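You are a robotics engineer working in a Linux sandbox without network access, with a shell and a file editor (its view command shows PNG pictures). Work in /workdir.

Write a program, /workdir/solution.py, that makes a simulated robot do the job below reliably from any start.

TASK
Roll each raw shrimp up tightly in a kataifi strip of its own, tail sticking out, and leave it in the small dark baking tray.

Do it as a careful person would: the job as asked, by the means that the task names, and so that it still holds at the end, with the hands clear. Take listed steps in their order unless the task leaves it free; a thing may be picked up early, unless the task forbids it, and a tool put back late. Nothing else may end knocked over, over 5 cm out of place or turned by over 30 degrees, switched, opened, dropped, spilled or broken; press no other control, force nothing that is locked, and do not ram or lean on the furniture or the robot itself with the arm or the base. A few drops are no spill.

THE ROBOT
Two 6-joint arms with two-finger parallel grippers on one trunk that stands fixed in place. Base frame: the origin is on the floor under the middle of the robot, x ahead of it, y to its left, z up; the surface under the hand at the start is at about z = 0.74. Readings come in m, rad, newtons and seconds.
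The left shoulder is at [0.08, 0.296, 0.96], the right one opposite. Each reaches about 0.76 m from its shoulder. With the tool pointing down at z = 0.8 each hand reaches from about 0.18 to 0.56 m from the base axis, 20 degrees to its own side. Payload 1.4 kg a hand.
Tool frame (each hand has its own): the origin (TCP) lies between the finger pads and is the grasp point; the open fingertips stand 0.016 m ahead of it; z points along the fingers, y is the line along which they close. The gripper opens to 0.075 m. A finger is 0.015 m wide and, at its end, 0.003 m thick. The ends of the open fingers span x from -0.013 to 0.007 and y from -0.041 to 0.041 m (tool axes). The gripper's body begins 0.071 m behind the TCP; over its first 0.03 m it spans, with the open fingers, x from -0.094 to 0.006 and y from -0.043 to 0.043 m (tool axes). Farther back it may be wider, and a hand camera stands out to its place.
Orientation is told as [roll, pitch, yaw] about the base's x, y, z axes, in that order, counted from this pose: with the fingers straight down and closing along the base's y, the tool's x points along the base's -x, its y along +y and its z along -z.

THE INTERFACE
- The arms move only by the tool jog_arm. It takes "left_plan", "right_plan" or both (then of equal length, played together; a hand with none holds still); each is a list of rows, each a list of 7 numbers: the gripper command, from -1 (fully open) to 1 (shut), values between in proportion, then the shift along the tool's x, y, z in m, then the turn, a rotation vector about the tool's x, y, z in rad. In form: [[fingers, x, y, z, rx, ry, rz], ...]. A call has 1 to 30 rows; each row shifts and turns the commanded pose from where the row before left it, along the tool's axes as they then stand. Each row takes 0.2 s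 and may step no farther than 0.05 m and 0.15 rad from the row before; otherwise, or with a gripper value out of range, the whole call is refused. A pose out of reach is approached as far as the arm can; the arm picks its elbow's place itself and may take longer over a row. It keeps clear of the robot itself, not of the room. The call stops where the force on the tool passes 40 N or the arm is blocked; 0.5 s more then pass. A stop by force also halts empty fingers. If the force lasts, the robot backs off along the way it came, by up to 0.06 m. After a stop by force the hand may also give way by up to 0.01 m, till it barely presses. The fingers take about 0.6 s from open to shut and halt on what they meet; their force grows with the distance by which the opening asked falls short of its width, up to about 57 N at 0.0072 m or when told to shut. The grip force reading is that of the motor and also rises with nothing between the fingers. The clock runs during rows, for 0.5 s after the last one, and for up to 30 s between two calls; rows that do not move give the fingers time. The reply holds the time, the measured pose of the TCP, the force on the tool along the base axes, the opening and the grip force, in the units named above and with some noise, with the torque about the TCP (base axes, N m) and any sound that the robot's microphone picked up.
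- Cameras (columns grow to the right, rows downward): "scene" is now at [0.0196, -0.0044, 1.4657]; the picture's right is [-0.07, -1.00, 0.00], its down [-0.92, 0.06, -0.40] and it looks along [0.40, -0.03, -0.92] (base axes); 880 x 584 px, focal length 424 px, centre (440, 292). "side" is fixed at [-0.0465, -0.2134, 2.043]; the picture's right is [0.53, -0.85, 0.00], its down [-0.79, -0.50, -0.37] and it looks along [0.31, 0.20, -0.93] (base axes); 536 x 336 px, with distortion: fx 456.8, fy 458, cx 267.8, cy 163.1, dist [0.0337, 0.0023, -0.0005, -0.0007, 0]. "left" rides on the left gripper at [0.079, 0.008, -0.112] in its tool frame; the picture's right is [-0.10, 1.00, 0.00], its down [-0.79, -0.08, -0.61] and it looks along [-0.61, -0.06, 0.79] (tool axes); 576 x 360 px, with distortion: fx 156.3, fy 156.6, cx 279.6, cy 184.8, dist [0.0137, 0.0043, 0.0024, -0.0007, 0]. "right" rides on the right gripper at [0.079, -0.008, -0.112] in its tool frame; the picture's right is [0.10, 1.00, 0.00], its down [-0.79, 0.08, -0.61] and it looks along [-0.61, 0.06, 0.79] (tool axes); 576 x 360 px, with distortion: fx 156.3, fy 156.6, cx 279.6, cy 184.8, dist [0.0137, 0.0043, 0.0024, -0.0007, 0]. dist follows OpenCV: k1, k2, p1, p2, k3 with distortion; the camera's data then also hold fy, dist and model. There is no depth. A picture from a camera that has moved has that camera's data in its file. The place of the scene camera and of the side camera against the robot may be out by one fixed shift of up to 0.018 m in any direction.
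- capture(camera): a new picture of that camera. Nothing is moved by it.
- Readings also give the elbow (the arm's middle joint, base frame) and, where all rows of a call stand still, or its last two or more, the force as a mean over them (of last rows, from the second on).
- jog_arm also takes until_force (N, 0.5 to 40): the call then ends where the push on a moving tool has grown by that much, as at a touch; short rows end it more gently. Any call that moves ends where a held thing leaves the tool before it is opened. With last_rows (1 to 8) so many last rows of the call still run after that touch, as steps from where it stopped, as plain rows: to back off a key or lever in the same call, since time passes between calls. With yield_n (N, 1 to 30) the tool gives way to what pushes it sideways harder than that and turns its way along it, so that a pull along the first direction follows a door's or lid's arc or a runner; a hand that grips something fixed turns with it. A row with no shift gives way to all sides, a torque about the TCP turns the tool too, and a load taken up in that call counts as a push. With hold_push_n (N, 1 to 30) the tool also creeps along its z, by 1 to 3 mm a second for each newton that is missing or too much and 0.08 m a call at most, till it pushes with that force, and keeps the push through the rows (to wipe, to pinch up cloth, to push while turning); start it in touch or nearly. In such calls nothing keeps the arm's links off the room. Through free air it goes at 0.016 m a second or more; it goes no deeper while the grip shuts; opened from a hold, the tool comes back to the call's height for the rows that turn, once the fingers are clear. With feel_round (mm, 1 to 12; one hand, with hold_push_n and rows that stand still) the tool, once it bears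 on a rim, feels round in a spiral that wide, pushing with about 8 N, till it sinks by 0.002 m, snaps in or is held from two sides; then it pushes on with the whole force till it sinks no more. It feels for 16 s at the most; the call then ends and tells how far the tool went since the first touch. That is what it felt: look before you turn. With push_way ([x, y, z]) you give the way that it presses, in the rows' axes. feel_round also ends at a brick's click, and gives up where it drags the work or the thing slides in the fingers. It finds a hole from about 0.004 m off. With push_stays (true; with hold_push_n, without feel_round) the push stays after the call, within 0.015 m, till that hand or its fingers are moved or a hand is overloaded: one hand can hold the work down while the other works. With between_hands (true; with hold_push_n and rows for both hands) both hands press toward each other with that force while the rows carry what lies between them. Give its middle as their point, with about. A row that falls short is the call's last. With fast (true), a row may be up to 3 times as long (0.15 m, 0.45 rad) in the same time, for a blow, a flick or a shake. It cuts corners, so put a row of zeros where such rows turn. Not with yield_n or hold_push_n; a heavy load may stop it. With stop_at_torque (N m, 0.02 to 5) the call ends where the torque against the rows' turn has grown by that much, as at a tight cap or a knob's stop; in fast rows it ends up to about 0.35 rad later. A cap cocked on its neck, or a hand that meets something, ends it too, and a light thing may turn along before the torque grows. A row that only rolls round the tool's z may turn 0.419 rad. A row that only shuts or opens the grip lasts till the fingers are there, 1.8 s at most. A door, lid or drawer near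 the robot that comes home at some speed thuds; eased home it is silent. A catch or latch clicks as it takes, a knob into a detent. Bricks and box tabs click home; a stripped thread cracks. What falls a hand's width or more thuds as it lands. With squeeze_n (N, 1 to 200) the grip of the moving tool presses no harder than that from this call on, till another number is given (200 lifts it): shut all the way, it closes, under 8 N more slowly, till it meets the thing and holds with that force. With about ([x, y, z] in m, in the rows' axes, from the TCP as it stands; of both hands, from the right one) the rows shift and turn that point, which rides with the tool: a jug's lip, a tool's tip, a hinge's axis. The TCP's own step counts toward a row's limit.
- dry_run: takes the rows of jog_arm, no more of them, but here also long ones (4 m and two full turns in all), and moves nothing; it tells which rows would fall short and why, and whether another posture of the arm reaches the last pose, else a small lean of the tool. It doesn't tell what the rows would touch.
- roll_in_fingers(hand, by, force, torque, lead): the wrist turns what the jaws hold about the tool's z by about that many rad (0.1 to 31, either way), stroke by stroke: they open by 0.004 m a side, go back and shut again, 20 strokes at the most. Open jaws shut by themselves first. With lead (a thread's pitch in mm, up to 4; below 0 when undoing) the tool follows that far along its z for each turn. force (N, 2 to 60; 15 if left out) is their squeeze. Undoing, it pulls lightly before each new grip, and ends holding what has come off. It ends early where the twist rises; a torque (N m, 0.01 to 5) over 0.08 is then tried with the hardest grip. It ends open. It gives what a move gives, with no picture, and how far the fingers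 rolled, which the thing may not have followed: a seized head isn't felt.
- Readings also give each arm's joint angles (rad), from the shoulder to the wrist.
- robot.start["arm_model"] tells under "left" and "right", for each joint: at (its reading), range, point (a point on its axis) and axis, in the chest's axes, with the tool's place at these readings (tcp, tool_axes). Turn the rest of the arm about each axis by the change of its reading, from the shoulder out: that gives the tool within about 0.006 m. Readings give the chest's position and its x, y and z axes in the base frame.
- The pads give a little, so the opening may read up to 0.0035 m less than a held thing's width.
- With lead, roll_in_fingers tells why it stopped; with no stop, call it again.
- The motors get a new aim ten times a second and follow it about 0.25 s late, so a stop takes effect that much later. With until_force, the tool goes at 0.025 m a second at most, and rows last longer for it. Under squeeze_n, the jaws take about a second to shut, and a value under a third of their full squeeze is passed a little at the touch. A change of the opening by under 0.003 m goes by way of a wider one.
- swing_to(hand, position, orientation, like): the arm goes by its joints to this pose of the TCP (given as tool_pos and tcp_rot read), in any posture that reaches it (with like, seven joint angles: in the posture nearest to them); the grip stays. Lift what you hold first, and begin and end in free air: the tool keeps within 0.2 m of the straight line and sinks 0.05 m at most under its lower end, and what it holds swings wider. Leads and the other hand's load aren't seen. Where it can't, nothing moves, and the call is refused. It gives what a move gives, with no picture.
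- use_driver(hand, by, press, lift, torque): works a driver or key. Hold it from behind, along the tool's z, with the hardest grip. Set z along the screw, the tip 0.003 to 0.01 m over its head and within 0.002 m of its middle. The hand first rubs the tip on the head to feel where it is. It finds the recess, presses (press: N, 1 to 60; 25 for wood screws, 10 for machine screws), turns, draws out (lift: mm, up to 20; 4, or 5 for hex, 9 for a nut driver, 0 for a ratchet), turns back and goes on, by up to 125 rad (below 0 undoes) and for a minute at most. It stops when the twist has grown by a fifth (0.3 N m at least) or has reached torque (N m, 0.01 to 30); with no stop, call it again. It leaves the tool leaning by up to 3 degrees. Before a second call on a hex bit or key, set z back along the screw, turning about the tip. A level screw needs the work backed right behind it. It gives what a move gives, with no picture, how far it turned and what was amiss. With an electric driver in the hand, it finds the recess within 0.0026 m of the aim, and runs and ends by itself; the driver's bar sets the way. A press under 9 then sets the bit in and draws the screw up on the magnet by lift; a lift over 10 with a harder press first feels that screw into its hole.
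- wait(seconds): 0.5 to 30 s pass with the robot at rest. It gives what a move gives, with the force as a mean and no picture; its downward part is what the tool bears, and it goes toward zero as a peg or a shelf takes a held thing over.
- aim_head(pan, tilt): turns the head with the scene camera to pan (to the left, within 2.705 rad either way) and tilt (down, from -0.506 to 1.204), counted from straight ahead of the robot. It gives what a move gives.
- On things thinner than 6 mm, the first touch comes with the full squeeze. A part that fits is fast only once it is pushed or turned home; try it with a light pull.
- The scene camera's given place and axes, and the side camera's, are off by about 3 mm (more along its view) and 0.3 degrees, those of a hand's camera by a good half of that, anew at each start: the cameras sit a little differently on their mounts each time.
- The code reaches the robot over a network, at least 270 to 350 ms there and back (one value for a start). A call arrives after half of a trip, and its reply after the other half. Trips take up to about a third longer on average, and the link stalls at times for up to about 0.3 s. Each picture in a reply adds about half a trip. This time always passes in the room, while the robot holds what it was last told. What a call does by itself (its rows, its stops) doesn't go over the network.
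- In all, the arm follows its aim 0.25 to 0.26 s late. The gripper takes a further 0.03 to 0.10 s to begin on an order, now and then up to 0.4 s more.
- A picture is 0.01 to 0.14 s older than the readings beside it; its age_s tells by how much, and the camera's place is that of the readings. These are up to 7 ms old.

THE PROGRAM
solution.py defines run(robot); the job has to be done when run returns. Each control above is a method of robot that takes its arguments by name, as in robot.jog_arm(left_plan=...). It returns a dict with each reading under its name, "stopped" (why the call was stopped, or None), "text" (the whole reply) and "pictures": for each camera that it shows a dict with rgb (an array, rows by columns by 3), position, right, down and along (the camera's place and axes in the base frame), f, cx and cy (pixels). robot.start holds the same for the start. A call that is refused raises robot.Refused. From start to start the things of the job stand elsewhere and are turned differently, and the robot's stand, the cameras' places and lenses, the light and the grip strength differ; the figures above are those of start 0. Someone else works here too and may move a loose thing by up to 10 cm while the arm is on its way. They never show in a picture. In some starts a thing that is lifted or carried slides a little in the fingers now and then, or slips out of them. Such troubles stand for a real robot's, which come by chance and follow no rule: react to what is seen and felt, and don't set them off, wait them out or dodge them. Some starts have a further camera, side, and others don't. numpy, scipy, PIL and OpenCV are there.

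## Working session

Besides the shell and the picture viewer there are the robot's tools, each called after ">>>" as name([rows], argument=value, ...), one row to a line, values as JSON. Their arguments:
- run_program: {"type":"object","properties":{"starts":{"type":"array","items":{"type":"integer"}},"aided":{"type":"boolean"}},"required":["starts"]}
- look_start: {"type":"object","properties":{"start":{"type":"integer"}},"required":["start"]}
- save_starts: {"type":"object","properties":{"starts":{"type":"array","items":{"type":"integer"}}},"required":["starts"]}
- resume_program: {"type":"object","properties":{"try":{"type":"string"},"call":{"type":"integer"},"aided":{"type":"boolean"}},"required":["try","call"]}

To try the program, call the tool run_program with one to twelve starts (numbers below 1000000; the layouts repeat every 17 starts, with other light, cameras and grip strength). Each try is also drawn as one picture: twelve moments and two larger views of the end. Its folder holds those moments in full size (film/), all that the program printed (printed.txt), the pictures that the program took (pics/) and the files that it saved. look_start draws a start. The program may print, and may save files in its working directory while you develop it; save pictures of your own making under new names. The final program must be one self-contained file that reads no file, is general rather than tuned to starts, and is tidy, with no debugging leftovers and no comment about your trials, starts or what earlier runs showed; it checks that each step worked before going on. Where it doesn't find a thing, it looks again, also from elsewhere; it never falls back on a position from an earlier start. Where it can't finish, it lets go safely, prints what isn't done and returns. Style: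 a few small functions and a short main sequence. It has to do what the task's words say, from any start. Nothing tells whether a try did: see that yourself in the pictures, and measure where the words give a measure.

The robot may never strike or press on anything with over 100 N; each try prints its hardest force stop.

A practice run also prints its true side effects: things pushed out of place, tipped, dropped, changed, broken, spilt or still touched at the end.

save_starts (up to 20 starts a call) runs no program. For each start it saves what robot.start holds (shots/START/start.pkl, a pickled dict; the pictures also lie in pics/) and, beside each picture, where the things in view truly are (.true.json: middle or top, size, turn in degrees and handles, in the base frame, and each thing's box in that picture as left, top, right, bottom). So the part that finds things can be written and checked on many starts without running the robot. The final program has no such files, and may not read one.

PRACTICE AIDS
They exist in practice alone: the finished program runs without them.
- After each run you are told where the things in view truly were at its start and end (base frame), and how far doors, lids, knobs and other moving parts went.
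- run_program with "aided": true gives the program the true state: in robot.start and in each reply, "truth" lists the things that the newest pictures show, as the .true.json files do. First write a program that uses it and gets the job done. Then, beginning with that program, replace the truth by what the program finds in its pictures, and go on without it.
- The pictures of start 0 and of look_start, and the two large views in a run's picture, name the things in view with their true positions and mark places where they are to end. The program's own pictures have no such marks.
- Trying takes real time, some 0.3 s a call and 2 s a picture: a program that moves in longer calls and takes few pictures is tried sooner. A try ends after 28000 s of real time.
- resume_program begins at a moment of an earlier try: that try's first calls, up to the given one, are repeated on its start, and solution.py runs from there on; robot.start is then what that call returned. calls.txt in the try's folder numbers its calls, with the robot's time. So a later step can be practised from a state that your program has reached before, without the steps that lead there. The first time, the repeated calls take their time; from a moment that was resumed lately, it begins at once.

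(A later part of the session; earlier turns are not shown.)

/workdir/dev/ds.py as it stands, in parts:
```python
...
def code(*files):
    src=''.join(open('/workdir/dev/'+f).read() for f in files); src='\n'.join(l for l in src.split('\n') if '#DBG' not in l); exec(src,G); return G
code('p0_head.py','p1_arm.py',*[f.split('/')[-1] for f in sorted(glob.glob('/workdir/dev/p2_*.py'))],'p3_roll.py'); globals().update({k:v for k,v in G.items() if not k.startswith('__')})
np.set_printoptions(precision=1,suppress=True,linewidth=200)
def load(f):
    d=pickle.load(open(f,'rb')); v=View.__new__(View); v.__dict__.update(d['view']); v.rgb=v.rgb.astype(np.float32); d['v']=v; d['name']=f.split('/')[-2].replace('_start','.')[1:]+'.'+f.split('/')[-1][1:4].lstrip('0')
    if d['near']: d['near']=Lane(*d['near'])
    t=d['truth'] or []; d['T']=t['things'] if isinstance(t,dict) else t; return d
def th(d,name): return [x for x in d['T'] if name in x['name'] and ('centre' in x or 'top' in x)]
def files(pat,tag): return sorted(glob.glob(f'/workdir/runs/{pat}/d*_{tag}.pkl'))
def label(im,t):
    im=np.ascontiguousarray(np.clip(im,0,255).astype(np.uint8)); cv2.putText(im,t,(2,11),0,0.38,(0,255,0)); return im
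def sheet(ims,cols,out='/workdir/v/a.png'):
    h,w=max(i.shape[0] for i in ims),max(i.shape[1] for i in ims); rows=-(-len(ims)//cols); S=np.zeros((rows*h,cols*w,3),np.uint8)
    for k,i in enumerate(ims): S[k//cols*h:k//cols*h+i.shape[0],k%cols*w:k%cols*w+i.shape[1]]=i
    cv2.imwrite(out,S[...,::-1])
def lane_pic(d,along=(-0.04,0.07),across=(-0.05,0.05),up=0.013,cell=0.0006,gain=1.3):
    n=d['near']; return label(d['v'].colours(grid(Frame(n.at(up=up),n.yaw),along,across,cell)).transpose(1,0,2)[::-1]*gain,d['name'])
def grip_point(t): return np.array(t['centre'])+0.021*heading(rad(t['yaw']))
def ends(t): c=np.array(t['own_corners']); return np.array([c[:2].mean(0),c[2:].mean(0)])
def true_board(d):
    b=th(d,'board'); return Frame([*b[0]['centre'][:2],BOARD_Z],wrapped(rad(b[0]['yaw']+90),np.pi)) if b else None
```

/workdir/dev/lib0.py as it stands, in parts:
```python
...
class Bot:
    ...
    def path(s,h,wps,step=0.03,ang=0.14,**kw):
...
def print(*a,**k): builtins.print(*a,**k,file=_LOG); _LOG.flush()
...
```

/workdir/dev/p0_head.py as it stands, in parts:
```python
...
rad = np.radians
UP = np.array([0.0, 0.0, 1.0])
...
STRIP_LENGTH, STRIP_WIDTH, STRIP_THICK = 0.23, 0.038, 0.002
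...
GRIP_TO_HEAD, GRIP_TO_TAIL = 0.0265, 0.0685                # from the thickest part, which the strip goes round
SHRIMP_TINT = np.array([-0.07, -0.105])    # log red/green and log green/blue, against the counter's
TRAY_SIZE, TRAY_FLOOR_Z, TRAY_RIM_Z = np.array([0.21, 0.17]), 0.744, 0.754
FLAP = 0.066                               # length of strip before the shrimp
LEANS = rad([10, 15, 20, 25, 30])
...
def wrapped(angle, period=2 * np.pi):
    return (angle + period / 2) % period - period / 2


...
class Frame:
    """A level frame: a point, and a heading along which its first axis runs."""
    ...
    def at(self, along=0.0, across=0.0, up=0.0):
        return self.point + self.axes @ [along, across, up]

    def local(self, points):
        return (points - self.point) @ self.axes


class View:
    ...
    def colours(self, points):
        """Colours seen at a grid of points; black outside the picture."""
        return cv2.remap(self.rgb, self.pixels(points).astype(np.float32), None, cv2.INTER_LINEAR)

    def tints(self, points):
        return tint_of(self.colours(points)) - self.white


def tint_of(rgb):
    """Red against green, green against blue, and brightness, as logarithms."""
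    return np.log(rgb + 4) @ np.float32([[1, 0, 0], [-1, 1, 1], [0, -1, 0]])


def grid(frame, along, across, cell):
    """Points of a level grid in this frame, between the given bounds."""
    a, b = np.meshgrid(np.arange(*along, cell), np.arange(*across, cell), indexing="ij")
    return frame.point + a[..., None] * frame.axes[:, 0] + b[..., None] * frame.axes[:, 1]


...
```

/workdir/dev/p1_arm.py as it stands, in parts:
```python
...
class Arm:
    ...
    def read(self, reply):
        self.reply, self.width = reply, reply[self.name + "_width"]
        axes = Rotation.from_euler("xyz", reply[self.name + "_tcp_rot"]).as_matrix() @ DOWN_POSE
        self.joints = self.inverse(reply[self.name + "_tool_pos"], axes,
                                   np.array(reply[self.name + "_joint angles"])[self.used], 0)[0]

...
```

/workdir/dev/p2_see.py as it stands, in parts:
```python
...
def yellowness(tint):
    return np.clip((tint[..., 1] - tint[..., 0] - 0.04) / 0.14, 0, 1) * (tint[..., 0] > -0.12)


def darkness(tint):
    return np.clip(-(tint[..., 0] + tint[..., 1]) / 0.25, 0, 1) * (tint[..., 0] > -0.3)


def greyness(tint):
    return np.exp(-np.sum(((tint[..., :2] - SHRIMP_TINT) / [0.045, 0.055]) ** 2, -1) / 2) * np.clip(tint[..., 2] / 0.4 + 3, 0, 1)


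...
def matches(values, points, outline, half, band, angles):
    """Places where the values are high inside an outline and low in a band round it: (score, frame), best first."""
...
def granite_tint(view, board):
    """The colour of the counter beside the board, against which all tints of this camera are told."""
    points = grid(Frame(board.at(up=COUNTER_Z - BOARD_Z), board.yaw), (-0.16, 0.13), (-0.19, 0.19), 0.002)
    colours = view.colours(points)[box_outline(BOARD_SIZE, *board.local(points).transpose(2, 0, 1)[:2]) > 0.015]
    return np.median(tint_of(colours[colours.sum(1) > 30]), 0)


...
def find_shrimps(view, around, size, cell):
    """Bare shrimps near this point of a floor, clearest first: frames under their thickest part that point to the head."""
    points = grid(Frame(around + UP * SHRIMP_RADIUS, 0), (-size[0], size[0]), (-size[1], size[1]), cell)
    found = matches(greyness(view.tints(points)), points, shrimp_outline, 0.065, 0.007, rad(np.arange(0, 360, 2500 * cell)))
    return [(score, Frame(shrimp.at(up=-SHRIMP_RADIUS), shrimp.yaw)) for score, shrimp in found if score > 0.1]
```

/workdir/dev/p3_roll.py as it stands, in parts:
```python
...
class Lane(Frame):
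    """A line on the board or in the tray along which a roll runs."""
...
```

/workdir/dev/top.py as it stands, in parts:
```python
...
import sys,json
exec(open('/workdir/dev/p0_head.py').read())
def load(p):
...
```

```bash
cd /workdir; cat >> dev/ds.py <<'E'
_W={}
def white_for(f,arm):
    key=(f.rsplit('/',1)[0],arm)
    if key not in _W:
        ws=[]
        for g in sorted(glob.glob(key[0]+'/d*_*.pkl')):
            if 'scene' in g: continue
            d=load(g); b=true_board(d)
            if d['arm']==arm and b and np.all(np.abs(b.local(d['place'][:3])[:2])<0.14): ws.append(granite_tint(d['v'],b))
            if len(ws)>=3: break
        _W[key]=np.median(ws,0) if ws else None
    return _W[key]
def loadw(f):
    d=load(f)
    if not hasattr(d['v'],'white') or not np.any(d['v'].white): d['v'].white=white_for(f,d['arm'])
    return d
E
cat > /tmp/a.py <<'E'
exec(open('/workdir/dev/ds.py').read())
ims=[]
for st in (0,3,4,5,10,11,12,16):
  fs=files('032_start%d'%st,'roll')
  for f in (fs[0],fs[len(fs)//2-3]):
    d=loadw(f); n=d['near']; print(d['name'],d['arm'],d['v'].white*100)
    p=grid(Frame(n.at(up=0.01),n.yaw),(-0.05,0.19),(-0.13,0.13),0.0016); t=d['v'].tints(p)
    ims.append(label(d['v'].colours(p).transpose(1,0,2)[::-1]*1.3,d['name']))
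    ims.append(label(np.dstack([yellowness(t),greyness(t),darkness(t)]).transpose(1,0,2)[::-1]*255,''))
sheet(ims,8)
E
python3 /tmp/a.py
```

```text
32.0.11 right [ 25.1  45.8 416.3]
32.0.26 right [ 25.1  45.8 416.3]
32.3.17 right [ 16.4  37.5 423. ]
32.3.34 right [ 16.4  37.5 423. ]
32.4.11 right [ 21.2  34.3 431.5]
32.4.22 right [ 21.2  34.3 431.5]
32.5.17 right [ 24.   32.1 441.4]
32.5.33 right [ 24.   32.1 441.4]
32.10.20 right [ 25.1  33.3 434.2]
32.10.31 right [ 25.1  33.3 434.2]
32.11.23 right [ 23.8  33.3 455.7]
32.11.57 right [ 23.8  33.3 455.7]
32.12.32 right [ 13.9  26.2 444. ]
32.12.49 right [ 13.9  26.2 444. ]
32.16.34 right [ 26.9  36.5 422.6]
32.16.52 right [ 26.9  36.5 422.6]
```

View /workdir/v/a.png

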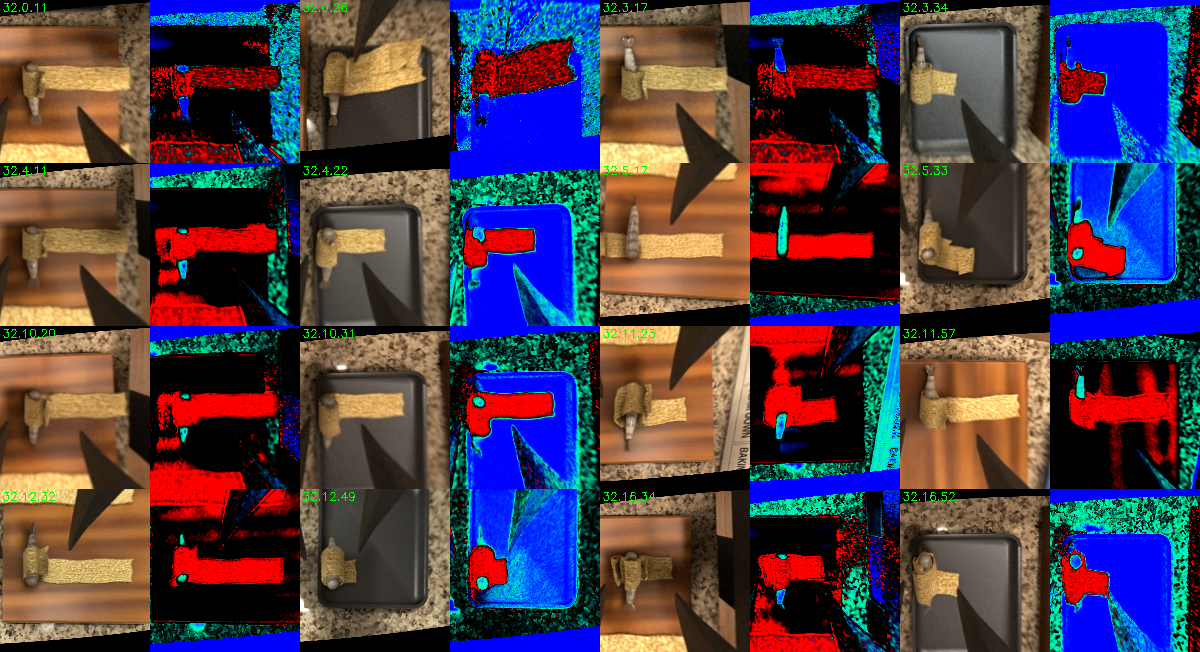

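```bash
cd /workdir; cat > /tmp/a.py <<'E'
exec(open('/workdir/dev/ds.py').read())
ims=[]
for st in (0,3,4,5,10,11,12,16,13,8):
  for arm in ('left','right'):
    im=np.zeros((200,240,3),np.uint8); n=0
    def put(t,c):
        t=t.reshape(-1,3); x=(t[:,0]*250+20).astype(int).clip(0,239); y=(199-t[:,1]*180-5).astype(int).clip(0,199); im[y,x]=c
    for f in sorted(glob.glob('/workdir/runs/032_start%d/d*.pkl'%st)):
        if 'scene' in f: continue
        d=load(f); v=d['v']
        if d['arm']!=arm: continue
        b=true_board(d); v.white=np.zeros(3)
        if f.endswith('end.pkl') and b:
            ln=d['near']; n+=1
            if n>3: continue
            put(v.tints(grid(Frame(b.at(up=-0.022),b.yaw),(-0.10,0.10),(0.17,0.2),0.006)),(120,120,120))
            put(v.tints(grid(Frame(b.at(up=-0.022),b.yaw),(-0.10,0.10),(-0.2,-0.17),0.006)),(120,120,120))
            put(v.tints(grid(ln,(0.025,0.15),(0.028,0.045),0.003)),(255,60,0)); put(v.tints(grid(ln,(0.025,0.15),(-0.045,-0.028),0.003)),(255,60,0))
            put(v.tints(grid(ln,(0.005,0.04),(-0.012,0.012),0.002)),(255,255,0))
            s=min(th(d,'raw'),key=lambda t:np.linalg.norm(grip_point(t)-ln.at(0.06)))
            put(v.tints(grid(Frame(grip_point(s),rad(s['yaw'])),(-0.03,0.015),(-0.004,0.004),0.002)),(0,255,255))
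        if f.endswith('roll.pkl') and d['near'].point[2]<0.756 and int(f[-12:-9])%4==0:
            ln=d['near']; s=min(th(d,'raw'),key=lambda t:np.linalg.norm(grip_point(t)-ln.point)); c=grip_point(s)
            put(v.tints(grid(Frame(c+UP*0.012,ln.yaw),(-0.008,0.008),(-0.008,0.008),0.002)),(0,255,0))
            put(v.tints(grid(ln,(0.1,0.13),(-0.03,0.03),0.006)),(80,80,255))
            put(v.tints(grid(ln,(-0.05,-0.025),(-0.03,0.03),0.004)),(220,220,220))
    for k in range(5): cv2.line(im,(20+50*k,195),(20+50*k,199),(255,255,255)); cv2.line(im,(0,194-36*k),(4,194-36*k),(255,255,255))
    ims.append(label(im,'%d %s'%(st,arm)))
sheet(ims,5)
E
python3 /tmp/a.py
```

```text
(no output)
```

View /workdir/v/a.png

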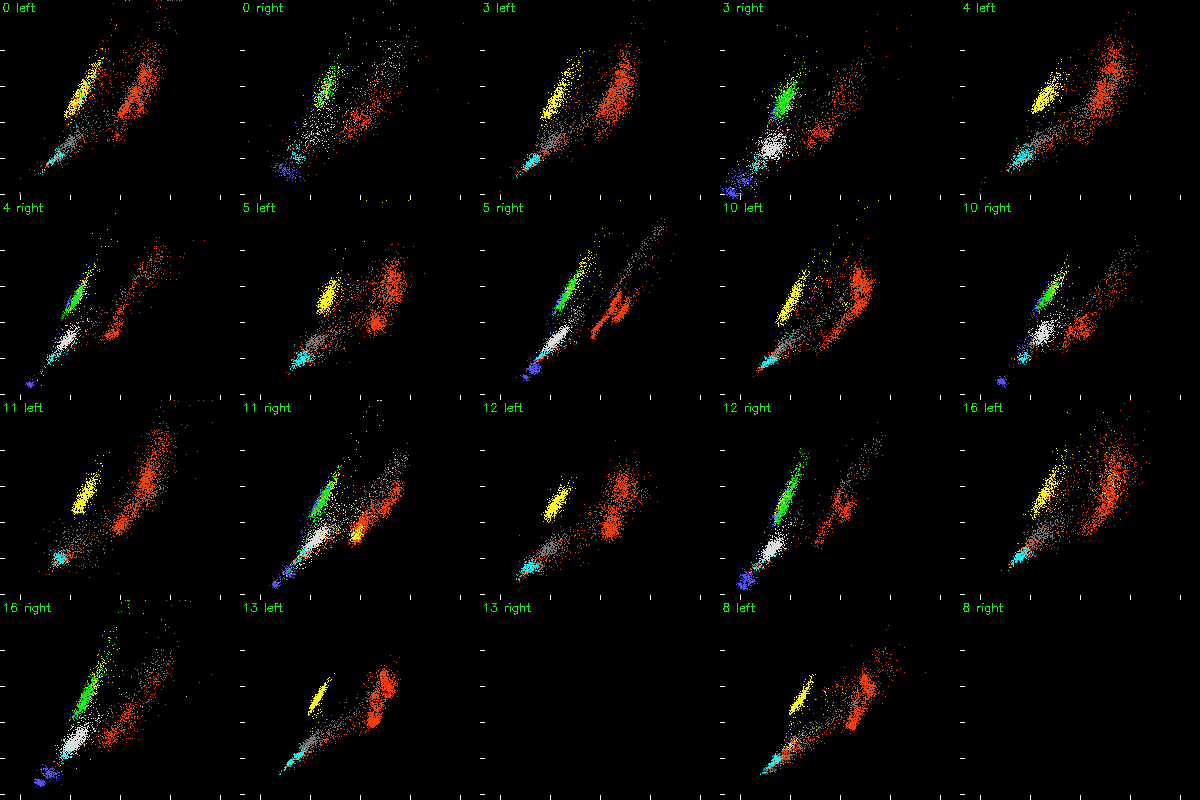

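```bash
cd /workdir; cp dev/p2_see.py dev/old2/p2_see_a.py; python3 - <<'E'
import re
s=open('/workdir/dev/p2_see.py').read()
s=s.replace("""    return np.clip((tint[..., 1] - tint[..., 0] - 0.04) / 0.14, 0, 1) * (tint[..., 0] > -0.12)
""","""    redder = tint[..., 0] - 0.36 * tint[..., 1]
    return np.clip(tint[..., 1] / 0.14 - 0.25, 0, 1) * np.clip(0.9 - redder / 0.09, 0, 1) * (redder > -0.2)
""")
s+='''

def strip_white(view, lanes):
    """The counter's tint for this camera, told from the strips that it sees."""
    colours = np.concatenate([view.colours(grid(lane, (0.03, 0.2), (-0.01, 0.01), 0.002)).reshape(-1, 3) for lane in lanes])
    colours = colours[colours.sum(1) > 0.5 * np.percentile(colours.sum(1), 90)]
    return np.median(tint_of(colours), 0) - STRIP_TINT


def end_outline(along, across):
    return np.maximum(np.abs(across) - STRIP_WIDTH / 2, -along)


def roll_outline(radius, slant, along, across):
    """A sleeve seen at a slant from beside its end; its front, where the strip goes on, is left out."""
    bulge = slant * np.sqrt(np.maximum(radius ** 2 - along ** 2, 0))
    return np.where(along > 0.6 * radius, 1, np.maximum(np.abs(across - bulge) - STRIP_WIDTH / 2, -along - radius))


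def find_shrimp(view, near):
    """The bare shrimp that lies close to this frame, or None."""
    found = find_shrimps(view, near.point, (0.075, 0.075), 0.0015)
    return found[0][1] if found and found[0][0] > 0.2 else None


def find_end(view, lane):
    """The lane, moved to where the end of its strip lies, or None."""
    points = grid(Frame(lane.at(up=STRIP_THICK), lane.yaw), (-0.06, 0.08), (-0.06, 0.06), 0.001)
    score, end = matches(yellowness(view.tints(points)), points, end_outline, 0.04, 0.008, lane.yaw + rad(np.arange(-12, 13, 1)))[0]
    end.score = score #DBG2
    return Lane(end.at(up=-STRIP_THICK), end.yaw) if score > 0.4 else None


def find_roll(view, near, radius):
    """A lane that starts under the wrapped shrimp close to this one, with the length of strip still loose, or None."""
    _, across, up = near.local(view.position)
    points = grid(Frame(near.at(up=radius), near.yaw), (-0.06, 0.06), (-0.07, 0.07), 0.001)
    score, roll = matches(yellowness(view.tints(points)), points, partial(roll_outline, radius, -across / (up - radius)),
                          0.04, 0.007, near.yaw + rad(np.arange(-20, 21, 2.5)))[0]
    roll = Lane(roll.at(up=-radius), (roll.yaw + near.yaw) / 2)
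    roll.score = score #DBG2
    strip = yellowness(view.tints(grid(Frame(roll.at(up=STRIP_THICK), near.yaw), (0, 0.18), (-0.04, 0.04), 0.001))).sum(1)
    roll.loose = 0.001 * np.argmax(np.cumsum(np.minimum(strip, 30) - 15))
    return roll if score > 0.1 else None
'''
open('/workdir/dev/p2_see.py','w').write(s)
h=open('/workdir/dev/p0_head.py').read()
h=h.replace("SHRIMP_TINT = np.array([-0.07, -0.105])    # log red/green and log green/blue, against the counter's\n","SHRIMP_TINT = np.array([-0.07, -0.105])    # log red/green and log green/blue, against the counter's\nSTRIP_TINT = np.array([0.03, 0.26, 0.45])  # the same, and log brightness\n")
open('/workdir/dev/p0_head.py','w').write(h)
d=open('/workdir/dev/ds.py').read()
d=d[:d.index('_W={}')]+'''_W={}
def white_for(f,arm):
    key=(f.rsplit('/',1)[0],arm)
    if key not in _W:
        ws=[]
        for g in sorted(glob.glob(key[0]+'/d*_*.pkl')):
            if 'scene' in g: continue
            d=load(g)
            if d['arm']==arm and (g.endswith('end.pkl') or g.endswith('roll.pkl')) and d['near'].point[2]>0.755:
                c=d['v'].colours(grid(d['near'],(0.09,0.14) if g.endswith('end.pkl') else (0.03,0.07),(-0.008,0.008),0.002)).reshape(-1,3); ws.append(np.median(tint_of(c),0)-STRIP_TINT)
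            if len(ws)>=3: break
        _W[key]=np.median(ws,0) if ws else np.array([0.21,0.29,4.5])
    return _W[key]
def loadw(f):
    d=load(f)
    if not hasattr(d['v'],'white') or not np.any(d['v'].white): d['v'].white=white_for(f,d['arm'])
    return d
'''
d=d.replace("if '#DBG' not in l","if '#DBG' not in l or '#DBG2' in l").replace("*[f.split('/')[-1] for f in sorted(glob.glob('/workdir/dev/p2_*.py'))],'p3_roll.py')","'p2_see.py','p3_roll.py')")
open('/workdir/dev/ds.py','w').write(d)
E
cat > dev/t_hand.py <<'E'
exec(open('/workdir/dev/ds.py').read())
import time
run,what=sys.argv[1:3]; rows=[]; bad=[]; t0=time.time(); fs=files(run+'_start*',what)
for f in fs:
    d=loadw(f); n=d['near']; v=d['v']
    if what=='shrimp':
        c=[t for t in th(d,'raw') if np.linalg.norm(grip_point(t)-n.point)<0.06]
        r=find_shrimps(v,n.point,(0.075,0.075),0.0015)
        if not c: print(d['name'],'absent',r and round(r[0][0],2)); continue
        t=min(c,key=lambda t:np.linalg.norm(grip_point(t)-n.point))
        if not r: print(d['name'],'none'); bad.append(d); continue
        sc,g=r[0]; T=Frame(grip_point(t),rad(t['yaw'])); e=T.local(g.point)[:2]*1000; cam=T.local(v.position)[0]
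        row=[*e,np.degrees(wrapped(g.yaw-T.yaw)),sc,np.sign(cam),n.point[2]>0.755]
        if np.abs(e).max()>6 or abs(row[2])>8 or sc<0.25: print(d['name'],np.round(row,2).tolist()); bad.append(d)
        else: rows.append(row)
    if what=='end':
        k=min((e for s in th(d,'strip') for e in (ends(s),ends(s)[::-1])),key=lambda k:np.linalg.norm(k[0]-n.point)); g=find_end(v,n)
        if g is None: print(d['name'],'none'); bad.append(d); continue
        e=n.local(g.point)[:2]*1000-n.local(k[0])[:2]*1000; row=[*e,np.degrees(wrapped(g.yaw-n.yaw)),g.score,0,0]
        if np.abs(e).max()>5 or abs(row[2])>5: print(d['name'],np.round(row,2).tolist()); bad.append(d)
        else: rows.append(row)
    if what=='roll':
        t=min(th(d,'raw'),key=lambda t:np.linalg.norm(grip_point(t)-n.point)); c=grip_point(t)
        if np.linalg.norm(c-n.point)>0.05: g=find_roll(v,n,0.0135); print(d['name'],'absent',g and round(g.score,2)); continue
        k=min((ends(x)[::d['way']] for x in th(d,'strip')),key=lambda k:np.linalg.norm(k[0]-c)); g=find_roll(v,n,0.014)
        if g is None: print(d['name'],'none'); bad.append(d); continue
        e=(n.local(g.point)-n.local(c))[:2]*1000; L=(n.local(k[1])-n.local(c))[0]*1000
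        row=[*e,np.degrees(2*wrapped(g.yaw-n.yaw)-wrapped(rad(t['yaw'])-n.yaw-np.pi/2,np.pi)),g.score,g.loose*1000-L,n.point[2]>0.755]
        if abs(e[0])>8 or abs(e[1])>10 or abs(row[4])>15 or g.score<0.45: print(d['name'],np.round(row,2).tolist(),round(L)); bad.append(d)
        else: rows.append(row)
rows=np.array(rows,float); np.set_printoptions(precision=2)
for key in sorted({(r[4] if what=='shrimp' else 0,r[5]) for r in rows}):
    m=rows[((rows[:,4]==key[0])|(what!='shrimp'))&(rows[:,5]==key[1])]; print(key,len(m),'mean',m.mean(0),'sd',m.std(0),'min',m.min(0)[3])
print('sec each',(time.time()-t0)/len(fs))
if bad: sheet([lane_pic(d,(-0.06,0.1),(-0.06,0.06),cell=0.0008,up=0.008) for d in bad[:30]],6)
E
python3 dev/t_hand.py 032 shrimp
```

```text
32.0.17 [-19.46, -1.23, 7.25, 0.32, -1.0, 1.0]
32.0.19 [-25.6, 1.83, -4.0, 0.28, -1.0, 1.0]
32.0.21 [-21.42, -2.97, -4.0, 0.28, -1.0, 1.0]
32.10.9 [6.15, 4.29, -2.0, 0.53, -1.0, 1.0]
32.10.11 [8.21, 0.49, -2.5, 0.52, -1.0, 1.0]
32.10.15 [6.05, 1.29, -2.0, 0.55, -1.0, 1.0]
32.11.5 [6.3, -0.16, 1.25, 0.51, -1.0, 1.0]
32.11.15 [6.18, 0.33, 0.25, 0.36, -1.0, 1.0]
32.11.53 [9.07, 9.35, 3.0, 0.55, -1.0, 1.0]
32.12.31 [-5.92, 6.57, 0.25, 0.65, 1.0, 1.0]
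32.12.61 [7.38, 2.02, 0.25, 0.37, -1.0, 1.0]
32.12.71 [6.95, 6.46, 2.0, 0.47, -1.0, 1.0]
32.13.11 [-20.97, -1.87, -179.0, 0.43, -1.0, 1.0]
32.13.22 [6.11, -0.97, -2.5, 0.39, -1.0, 1.0]
32.13.24 [-21.74, -0.55, 177.25, 0.37, -1.0, 1.0]
32.16.4 [9.41, 1.23, 0.25, 0.64, -1.0, 0.0]
32.16.8 [8.49, 0.59, -2.5, 0.63, -1.0, 1.0]
32.16.11 [8.51, 2.56, -0.75, 0.66, -1.0, 1.0]
32.16.12 [8.99, 0.47, -0.75, 0.64, -1.0, 1.0]
32.16.14 [6.7, -0.48, -2.75, 0.67, -1.0, 1.0]
32.16.15 [13.55, 2.78, 1.0, 0.68, -1.0, 1.0]
32.16.17 [8.73, 0.96, -3.0, 0.63, -1.0, 1.0]
32.16.18 [9.14, 2.52, 0.75, 0.62, -1.0, 1.0]
32.16.20 [11.99, -1.64, -5.75, 0.57, -1.0, 1.0]
32.16.21 [13.54, 1.03, -2.0, 0.6, -1.0, 1.0]
32.16.23 [7.5, 1.5, 0.0, 0.63, -1.0, 1.0]
32.16.25 [7.05, 1.02, -2.75, 0.6, -1.0, 1.0]
32.16.29 [7.57, -1.11, -4.5, 0.62, -1.0, 1.0]
32.16.31 [7.54, 1.52, -0.75, 0.61, -1.0, 1.0]
32.16.61 [6.0, 0.0, 0.0, 0.67, -1.0, 1.0]
32.3.14 [-7.14, -3.27, -1.75, 0.58, 1.0, 1.0]
32.4.8 [6.48, 0.57, 0.0, 0.51, -1.0, 1.0]
32.4.36 [-7.0, 0.48, 4.0, 0.41, -1.0, 0.0]
32.5.16 [-7.32, 6.06, -1.5, 0.53, 1.0, 1.0]
32.5.19 [-7.05, 6.86, -0.5, 0.52, 1.0, 1.0]
32.5.47 [6.01, 7.67, 4.25, 0.58, -1.0, 1.0]
32.8.8 [6.52, 0.53, -0.25, 0.48, -1.0, 1.0]
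32.8.12 [6.18, 0.0, 1.0, 0.52, -1.0, 1.0]
32.8.14 [7.11, -2.53, 0.5, 0.26, -1.0, 1.0]
32.8.15 [7.63, 0.57, 0.5, 0.34, -1.0, 1.0]
32.8.17 [12.83, -1.4, 2.75, 0.27, -1.0, 1.0]
32.8.18 [8.97, -1.66, 2.75, 0.31, -1.0, 1.0]
32.8.20 [16.41, -5.79, -2.25, 0.33, -1.0, 1.0]
32.8.23 [5.78, -0.5, -2.5, 0.24, -1.0, 1.0]
32.8.24 [7.34, 2.15, -2.5, 0.26, -1.0, 1.0]
32.8.26 [6.93, -1.33, -1.75, 0.33, -1.0, 1.0]
(np.float64(-1.0), np.float64(0.0)) 16 mean [ 1.73  0.6  -0.61  0.62 -1.    0.  ] sd [2.02 2.2  1.61 0.08 0.   0.  ] min 0.4739277958869934
(np.float64(-1.0), np.float64(1.0)) 114 mean [ 3.66 -0.34 -1.22  0.47 -1.    1.  ] sd [1.69 1.91 1.87 0.1  0.   0.  ] min 0.2600671350955963
(np.float64(1.0), np.float64(0.0)) 5 mean [-0.31  3.27  0.55  0.52  1.    0.  ] sd [2.19 3.93 1.12 0.05 0.   0.  ] min 0.42634862661361694
(np.float64(1.0), np.float64(1.0)) 9 mean [-3.   -0.43 -1.33  0.4   1.    1.  ] sd [1.51 2.16 2.04 0.08 0.   0.  ] min 0.32208141684532166
sec each 0.11900940192373176
```

```bash
cd /workdir; cat > /tmp/a.py <<'E'
exec(open('/workdir/dev/ds.py').read())
ims=[]
for nm in '13.11 13.24 13.22 8.14 8.20 8.23 16.15 16.4 11.53 12.31 3.14 4.36'.split():
    a,b=nm.split('.'); d=loadw('/workdir/runs/032_start%s/d%03d_shrimp.pkl'%(a,int(b))); n=d['near']
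    p=grid(Frame(n.at(up=0.0105),n.yaw),(-0.08,0.08),(-0.06,0.06),0.0008); t=d['v'].tints(p)
    ims.append(label(d['v'].colours(p).transpose(1,0,2)[::-1]*1.3,d['name']))
    ims.append(label(np.dstack([yellowness(t),greyness(t),0*darkness(t)]).transpose(1,0,2)[::-1]*255,''))
sheet(ims,6)
E
python3 /tmp/a.py; python3 dev/t_hand.py 032 end | tail -30; cp v/a.png v/b.png; python3 /tmp/a.py
```

```text
Traceback (most recent call last):
  File "/workdir/dev/t_hand.py", line 19, in <module>
    e=n.local(g.point)[:2]*1000-n.local(k[0])[:2]*1000; row=[*e,np.degrees(wrapped(g.yaw-n.yaw)),g.score,0,0]
                                                                                                 ^^^^^^^
AttributeError: 'Lane' object has no attribute 'score'
```

View /workdir/v/a.png

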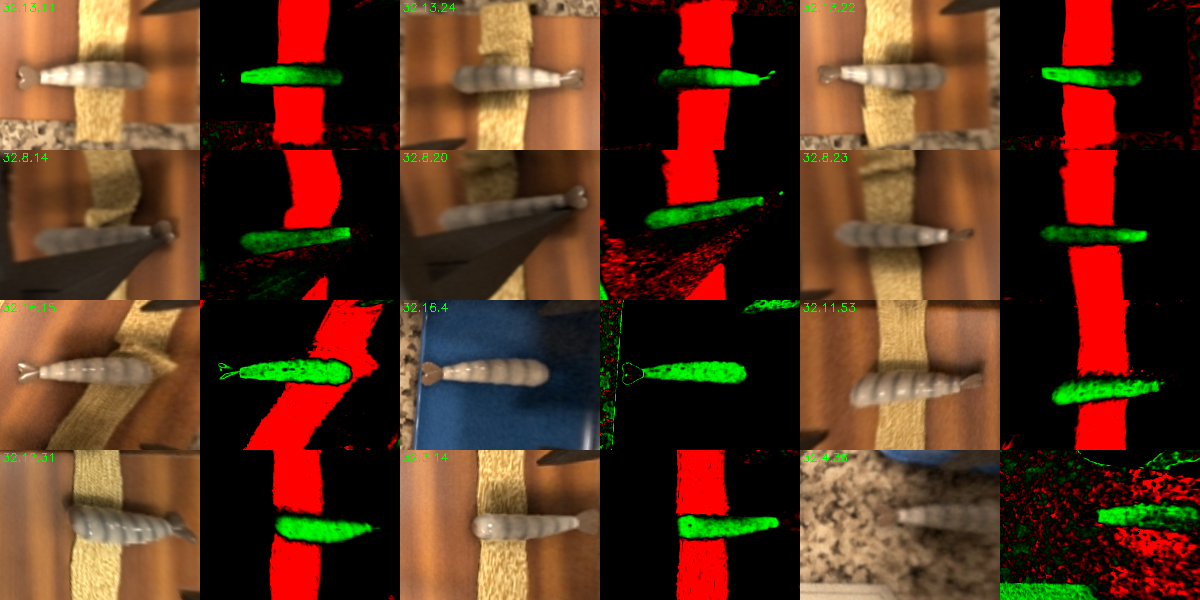

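```bash
cd /workdir; sed -i 's/    end.score = score #DBG2/    Lane.score = score #DBG2/' dev/p2_see.py; cat > /tmp/a.py <<'E'
exec(open('/workdir/dev/ds.py').read())
np.set_printoptions(precision=0)
for st in (0,3,4,5,8,10,11,12,13,16):
    A={0:[],1:[]}
    for f in files('032_start%d'%st,'shrimp'):
        d=loadw(f); n=d['near']; t=min(th(d,'raw'),key=lambda t:np.linalg.norm(grip_point(t)-n.point))
        g=find_shrimp(d['v'],n)
        if g is None or d['arm']!='left': continue
        T=Frame(g.at(up=0.0105),g.yaw)
        A[int(n.point[2]>0.755)].append([np.median(d['v'].tints(grid(T,r,(-0.003,0.003),0.002)).reshape(-1,3),0) for r in ((0,0.018),(-0.045,-0.02))])
    print(st,*[(np.percentile(np.array(A[k])[:,j],[0,100],axis=0).T*100).round().astype(int).tolist() for k in A for j in (0,1) if A[k]])
E
python3 /tmp/a.py;  python3 dev/t_hand.py 032 end | tail -30
```

```text
0 [[-6, -6], [-7, -7], [5, 5]] [[-5, -5], [-7, -7], [-11, -11]] [[-7, -5], [-9, -5], [-19, 35]] [[-10, 20], [-11, 11], [-11, 64]]
3 [[-7, -3], [-9, -3], [-45, 34]] [[-8, -6], [-10, -9], [20, 56]] [[-8, -5], [-10, -7], [-2, 33]] [[-9, -5], [-11, -7], [10, 59]]
4 [[-7, -4], [-8, -4], [-20, 41]] [[-8, -6], [-9, -7], [1, 65]] [[-7, -4], [-7, -4], [-2, 32]] [[-9, -5], [-10, -6], [17, 71]]
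5 [[-6, -6], [-7, -7], [21, 37]] [[-8, -6], [-8, -8], [23, 51]] [[-5, -4], [-7, -4], [-29, 23]] [[-8, -4], [-10, -5], [1, 54]]
8 [[-5, -5], [-6, -6], [19, 19]] [[-8, -8], [-10, -10], [50, 50]] [[-5, -3], [-6, -3], [-32, 11]] [[-7, -3], [-9, -4], [-46, 49]]
10 [[-7, -7], [-9, -8], [26, 31]] [[-8, -6], [-9, -7], [-9, 51]] [[-7, -6], [-9, -6], [-7, 23]] [[-10, -5], [-11, -7], [13, 70]]
11 [[-6, -5], [-8, -6], [-8, 24]] [[-6, -5], [-9, -8], [-10, 35]] [[-7, -4], [-9, -6], [-10, 32]] [[-7, -4], [-10, -6], [7, 44]]
12 [[-5, -4], [-6, -6], [-19, 9]] [[-6, -5], [-7, -5], [-36, 0]] [[-5, -3], [-7, -3], [-40, 12]] [[-8, -3], [-10, -5], [-27, 49]]
13 [[-4, -4], [-5, -5], [-18, -18]] [[-5, -5], [-6, -6], [25, 25]] [[-8, -2], [-10, -3], [-42, 57]] [[-8, -2], [-10, -2], [-37, 61]]
16 [[-8, -7], [-9, -5], [14, 46]] [[-9, -6], [-11, -7], [15, 71]] [[-9, -5], [-10, -3], [1, 63]] [[-12, -7], [-13, -8], [40, 109]]
32.16.7 [-9.47, 4.74, -2.0, 0.72, 0.0, 0.0]
32.16.10 [-5.0, 4.05, -2.0, 0.85, 0.0, 0.0]
32.16.13 [-6.04, 3.15, 9.0, 0.86, 0.0, 0.0]
32.16.16 [-4.98, 3.06, 9.0, 0.86, 0.0, 0.0]
32.16.19 [-7.51, 7.21, -4.0, 0.51, 0.0, 0.0]
32.16.24 [-3.97, 5.02, 2.0, 0.73, 0.0, 0.0]
32.16.27 [-5.0, 4.03, 5.0, 0.74, 0.0, 0.0]
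32.16.30 [-5.0, 4.06, 5.0, 0.73, 0.0, 0.0]
32.16.32 [-3.0, -2.0, 6.0, 0.71, 0.0, 0.0]
32.16.62 [56.01, 2.99, -1.0, 0.87, 0.0, 0.0]
32.16.68 [56.49, 3.47, -1.0, 0.83, 0.0, 0.0]
32.3.13 [-4.0, 5.0, 1.0, 0.89, 0.0, 0.0]
32.4.7 [-3.0, 6.0, -1.0, 0.89, 0.0, 0.0]
32.5.7 [4.13, -7.37, 9.0, 0.7, 0.0, 0.0]
32.5.10 [3.0, -7.0, 5.0, 0.69, 0.0, 0.0]
32.5.13 [3.32, -7.45, 8.0, 0.71, 0.0, 0.0]
32.5.15 [79.0, 0.0, 6.0, 0.64, 0.0, 0.0]
32.5.18 [66.91, 2.17, 2.0, 0.67, 0.0, 0.0]
32.5.46 [-1.0, -7.0, 9.0, 0.7, 0.0, 0.0]
32.8.7 [-1.5, -0.98, -6.0, 0.78, 0.0, 0.0]
32.8.10 [37.59, 5.8, 5.0, 0.78, 0.0, 0.0]
32.8.13 [-4.53, -2.58, 12.0, 0.81, 0.0, 0.0]
32.8.16 [-34.63, -10.45, -3.0, 0.69, 0.0, 0.0]
32.8.19 [-35.0, -11.0, -12.0, 0.65, 0.0, 0.0]
32.8.22 [-33.05, -14.5, 5.0, 0.75, 0.0, 0.0]
32.8.25 [-34.0, -9.0, -12.0, 0.72, 0.0, 0.0]
32.8.28 [-33.05, -16.5, 9.0, 0.73, 0.0, 0.0]
32.8.31 [-33.0, -8.0, -12.0, 0.7, 0.0, 0.0]
(0, np.float64(0.0)) 39 mean [-1.54  0.28  0.49  0.81  0.    0.  ] sd [1.06 1.89 2.59 0.07 0.   0.  ] min 0.5266530513763428
sec each 0.03475479381840404
```

```bash
cd /workdir; python3 - <<'E'
s=open('/workdir/dev/p2_see.py').read()
s=s.replace("""    return np.exp(-np.sum(((tint[..., :2] - SHRIMP_TINT) / [0.045, 0.055]) ** 2, -1) / 2) * np.clip(tint[..., 2] / 0.4 + 3, 0, 1)""","""    distance = np.linalg.norm((tint[..., :2] - SHRIMP_TINT) / [0.07, 0.085], axis=-1)
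    return np.exp(-distance ** 4) * np.clip(tint[..., 2] / 0.4 + 3, 0, 1)""")
open('/workdir/dev/p2_see.py','w').write(s)
E
sed -i 's/STRIP_TINT = np.array(\[0.03, 0.26, 0.45\])/STRIP_TINT = np.array([0.02, 0.235, 0.45])/' dev/p0_head.py; python3 dev/t_hand.py 032 shrimp | awk '/^32/{ if ($0 ~ /absent|none/ || $4+0>20 || $4+0<-20 || $5+0<0.4) print; next} {print}'; cat > /tmp/a.py <<'E'
exec(open('/workdir/dev/ds.py').read())
ims=[]
for nm in '16.7 16.13 16.62 16.68 3.13 4.7 5.7 5.15 5.18 5.46 8.7 8.10 12.30 11.52 0.9 10.18'.split():
    a,b=nm.split('.'); f='/workdir/runs/032_start%s/d%03d_end.pkl'%(a,int(b))
    import os
    if not os.path.exists(f): f=files('032_start'+a,'end')[-1]
    d=loadw(f); n=d['near']
    p=grid(Frame(n.at(up=0.002),n.yaw),(-0.05,0.11),(-0.06,0.06),0.0008); t=d['v'].tints(p)
    ims.append(label(d['v'].colours(p).transpose(1,0,2)[::-1]*1.3,d['name']))
    ims.append(label(np.dstack([yellowness(t),greyness(t),0*darkness(t)]).transpose(1,0,2)[::-1]*255,''))
sheet(ims,6)
E
python3 /tmp/a.py
```

```text
32.0.17 [-19.46, -1.23, 7.25, 0.39, -1.0, 1.0]
32.0.19 [-15.33, -1.9, -4.0, 0.36, -1.0, 1.0]
32.0.21 [-21.53, -4.47, -4.0, 0.35, -1.0, 1.0]
32.13.11 [-21.0, -0.37, 177.25, 0.66, -1.0, 1.0]
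32.16.33 [-64.84, -21.8, -135.75, 0.28, 1.0, 1.0]
(np.float64(-1.0), np.float64(0.0)) 16 mean [ 1.11  0.76 -0.2   0.75 -1.    0.  ] sd [2.67 2.1  1.88 0.05 0.   0.  ] min 0.6274935603141785
(np.float64(-1.0), np.float64(1.0)) 95 mean [ 3.79 -0.68 -1.39  0.68 -1.    1.  ] sd [1.76 1.82 1.74 0.07 0.   0.  ] min 0.5087302923202515
(np.float64(1.0), np.float64(0.0)) 5 mean [-0.31  3.27  0.55  0.69  1.    0.  ] sd [2.19 3.93 1.12 0.04 0.   0.  ] min 0.6732208132743835
(np.float64(1.0), np.float64(1.0)) 8 mean [-2.84 -0.23 -0.94  0.65  1.    1.  ] sd [1.11 2.23 1.81 0.07 0.   0.  ] min 0.5332813262939453
sec each 0.11248025643198113
```

View /workdir/v/a.png

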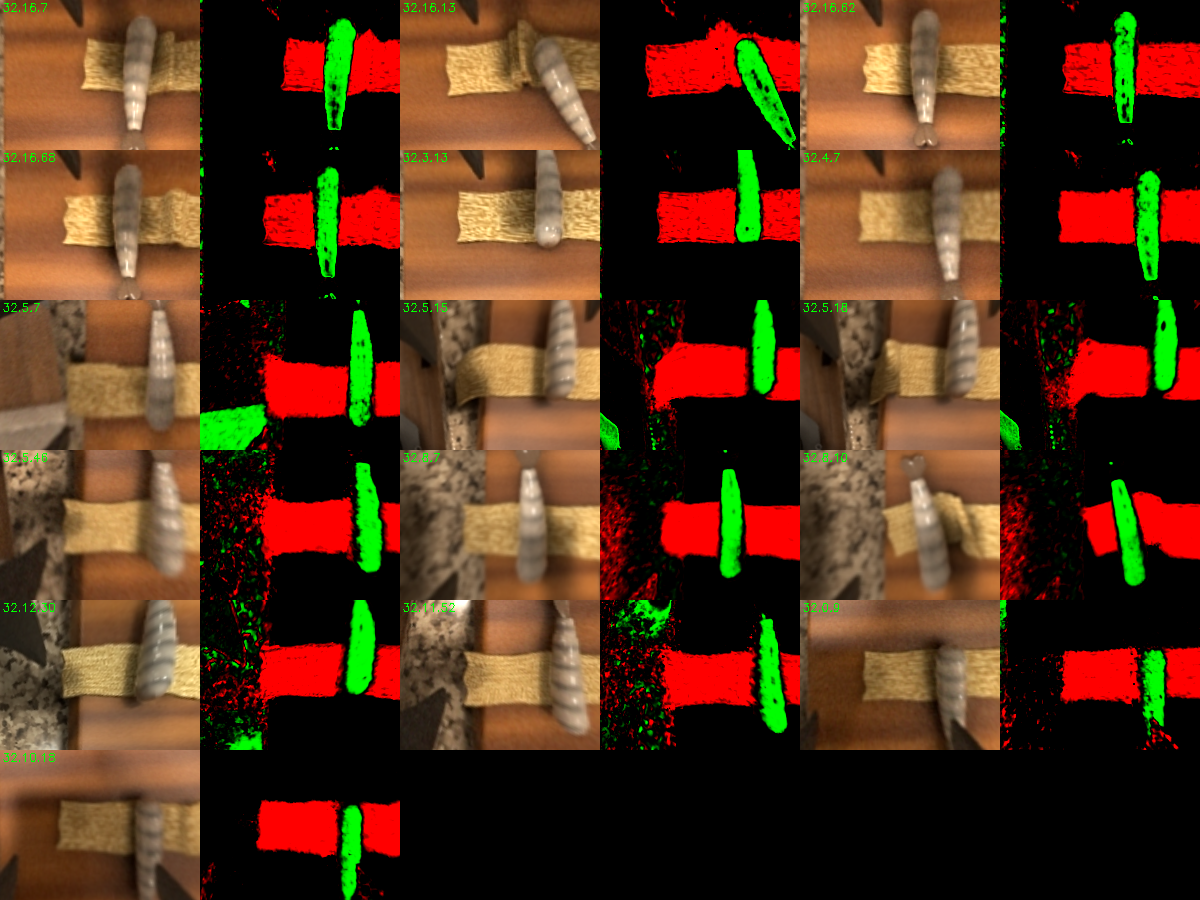

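```bash
cd /workdir; python3 dev/t_hand.py 032 roll | cut -c1-150 | tail -70
```

```text
32.16.86 [25.2, -8.47, 13.0, 0.43, -23.9, 0.0] 150
32.16.87 [21.0, -14.18, 30.0, 0.48, -20.35, 0.0] 144
32.16.88 [22.17, -9.42, 25.0, 0.42, -66.17, 0.0] 134
32.16.89 [-2.35, 2.82, -2.5, 0.4, 3.15, 0.0] 122
32.16.90 [-2.26, 7.66, -0.5, 0.38, 1.56, 0.0] 110
32.16.91 [1.25, 20.82, -10.0, 0.42, -2.85, 0.0] 102
32.16.92 [22.04, -2.34, 24.5, 0.42, -27.44, 0.0] 92
32.16.93 [1.41, 21.76, -8.5, 0.44, -4.71, 0.0] 80
32.16.94 [2.22, 21.58, -15.0, 0.44, -1.67, 0.0] 73
32.16.95 [0.34, -6.34, 12.0, 0.41, -2.94, 0.0] 66
32.16.96 [0.48, -3.3, 18.0, 0.43, 0.92, 0.0] 57
32.16.97 [-1.16, -5.34, 14.5, 0.43, 1.06, 0.0] 48
32.16.98 [2.57, 28.58, 0.0, 0.42, -1.17, 0.0] 41
32.16.99 [-2.4, -5.47, 13.0, 0.42, 3.1, 0.0] 23
32.16.100 [-0.26, 35.55, -16.0, 0.46, 14.46, 0.0] 11
32.3.20 [-3.87, 5.5, 1.5, 0.74, 23.87, 0.0] 155
32.3.23 [-4.61, 12.45, -16.5, 0.67, 1.96, 0.0] 138
32.3.24 [-5.5, 10.38, -3.5, 0.68, 3.2, 0.0] 124
32.3.25 [-9.6, 8.47, -8.0, 0.71, 7.1, 0.0] 111
32.3.33 [-8.88, -2.51, 18.0, 0.67, 7.23, 0.0] 60
32.3.38 [-8.05, -3.53, 17.0, 0.66, 5.6, 0.0] 58
32.3.53 [-6.63, 3.32, -16.0, 0.69, 22.92, 0.0] 156
32.3.54 [-2.05, 7.29, -21.0, 0.69, 16.89, 0.0] 149
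32.3.59 [-6.99, 10.54, -4.0, 0.65, 12.44, 0.0] 100
32.3.60 [-1.74, 17.49, -13.0, 0.64, 6.79, 0.0] 86
32.3.61 [-2.01, 18.62, -2.5, 0.67, 5.8, 0.0] 73
32.3.62 [-3.34, 19.49, -10.5, 0.68, 8.62, 0.0] 59
32.3.63 [-0.62, 24.45, -9.0, 0.72, 7.21, 0.0] 46
32.3.64 [-0.21, 28.41, -14.0, 0.71, 4.2, 0.0] 35
32.3.65 [-7.46, 26.46, -1.0, 0.66, 21.43, 0.0] 17
32.3.66 [-8.63, 30.5, 2.5, 0.67, 33.77, 0.0] 4
32.4.14 [-5.23, 5.51, 14.5, 0.74, 21.73, 0.0] 155
32.4.25 [25.13, 19.5, 18.5, 0.67, -26.63, 0.0] 92
32.4.26 [24.38, 19.5, 18.5, 0.66, -26.63, 0.0] 90
32.4.27 [24.73, 19.5, 16.0, 0.67, -26.13, 0.0] 88
32.4.28 [23.87, 20.5, 14.0, 0.68, -26.37, 0.0] 87
32.4.29 [22.67, 21.5, 11.5, 0.67, -24.37, 0.0] 85
32.4.30 [-11.57, -10.49, 18.0, 0.66, 9.27, 0.0] 85
32.4.31 [22.6, 21.53, 9.5, 0.67, -24.1, 0.0] 83
32.4.32 [-11.67, -8.5, 21.0, 0.66, 9.37, 0.0] 83
32.4.33 [24.5, 21.5, 5.0, 0.67, -26.0, 0.0] 73
32.4.51 none
32.4.52 absent None
32.5.17 [22.59, -14.7, -4.3, 0.88, -21.15, 1.0] 150
32.5.20 [23.0, -13.93, -6.25, 0.83, -20.62, 1.0] 145
32.5.22 [23.0, -19.93, -8.75, 0.84, -22.62, 1.0] 145
32.5.24 [-4.73, -14.7, 5.5, 0.72, 35.58, 0.0] 66
32.5.25 [-3.92, -14.5, -3.5, 0.7, 34.87, 0.0] 65
32.5.26 [-1.67, -14.5, -3.5, 0.72, 32.87, 0.0] 64
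32.5.27 [-1.27, -15.51, -3.0, 0.74, 31.77, 0.0] 63
32.5.28 [-2.17, -15.51, -3.0, 0.77, 33.27, 0.0] 62
32.5.29 [-1.55, -13.5, -2.5, 0.78, 33.0, 0.0] 59
32.5.30 [-2.27, -11.5, -3.5, 0.79, 32.37, 0.0] 56
32.5.31 [-1.07, -7.5, 1.5, 0.78, 31.87, 0.0] 55
32.5.32 [-1.07, -4.5, -1.0, 0.78, 31.37, 0.0] 54
32.5.33 [-0.87, -0.5, -3.5, 0.8, 32.37, 0.0] 50
32.5.34 [-1.58, -2.51, -4.5, 0.78, 33.23, 0.0] 47
32.5.35 [-1.31, -0.55, -4.0, 0.77, 32.46, 0.0] 42
32.5.36 [-0.8, 2.47, -8.0, 0.76, 32.6, 0.0] 34
32.5.37 [-3.93, 6.42, -12.5, 0.77, 35.33, 0.0] 24
32.5.38 [-13.53, -2.58, -22.5, 0.64, 44.33, 0.0] 5
32.5.52 [-2.7, 5.7, -7.0, 0.76, 20.69, 0.0] 154
32.5.56 [-8.43, 13.5, -15.5, 0.7, 7.74, 0.0] 111
32.5.57 [-13.31, 4.45, 2.5, 0.68, 11.5, 0.0] 96
32.5.58 [-8.18, 0.5, 5.0, 0.66, 7.51, 0.0] 80
32.5.59 [-8.17, 2.54, 8.5, 0.68, 6.72, 0.0] 64
32.5.62 [-11.57, 19.2, -29.0, 0.72, 23.32, 0.0] 11
(0, np.float64(0.0)) 79 mean [-4.81 -0.03  2.35  0.67  4.86  0.  ] sd [ 1.9   5.14 10.61  0.06  5.25  0.  ] min 0.46643364429473877
(0, np.float64(1.0)) 26 mean [-1.5   1.24 -2.25  0.76  4.34  1.  ] sd [1.86 4.06 5.72 0.03 4.03 0.  ] min 0.6911411881446838
sec each 0.026456592611765584
```

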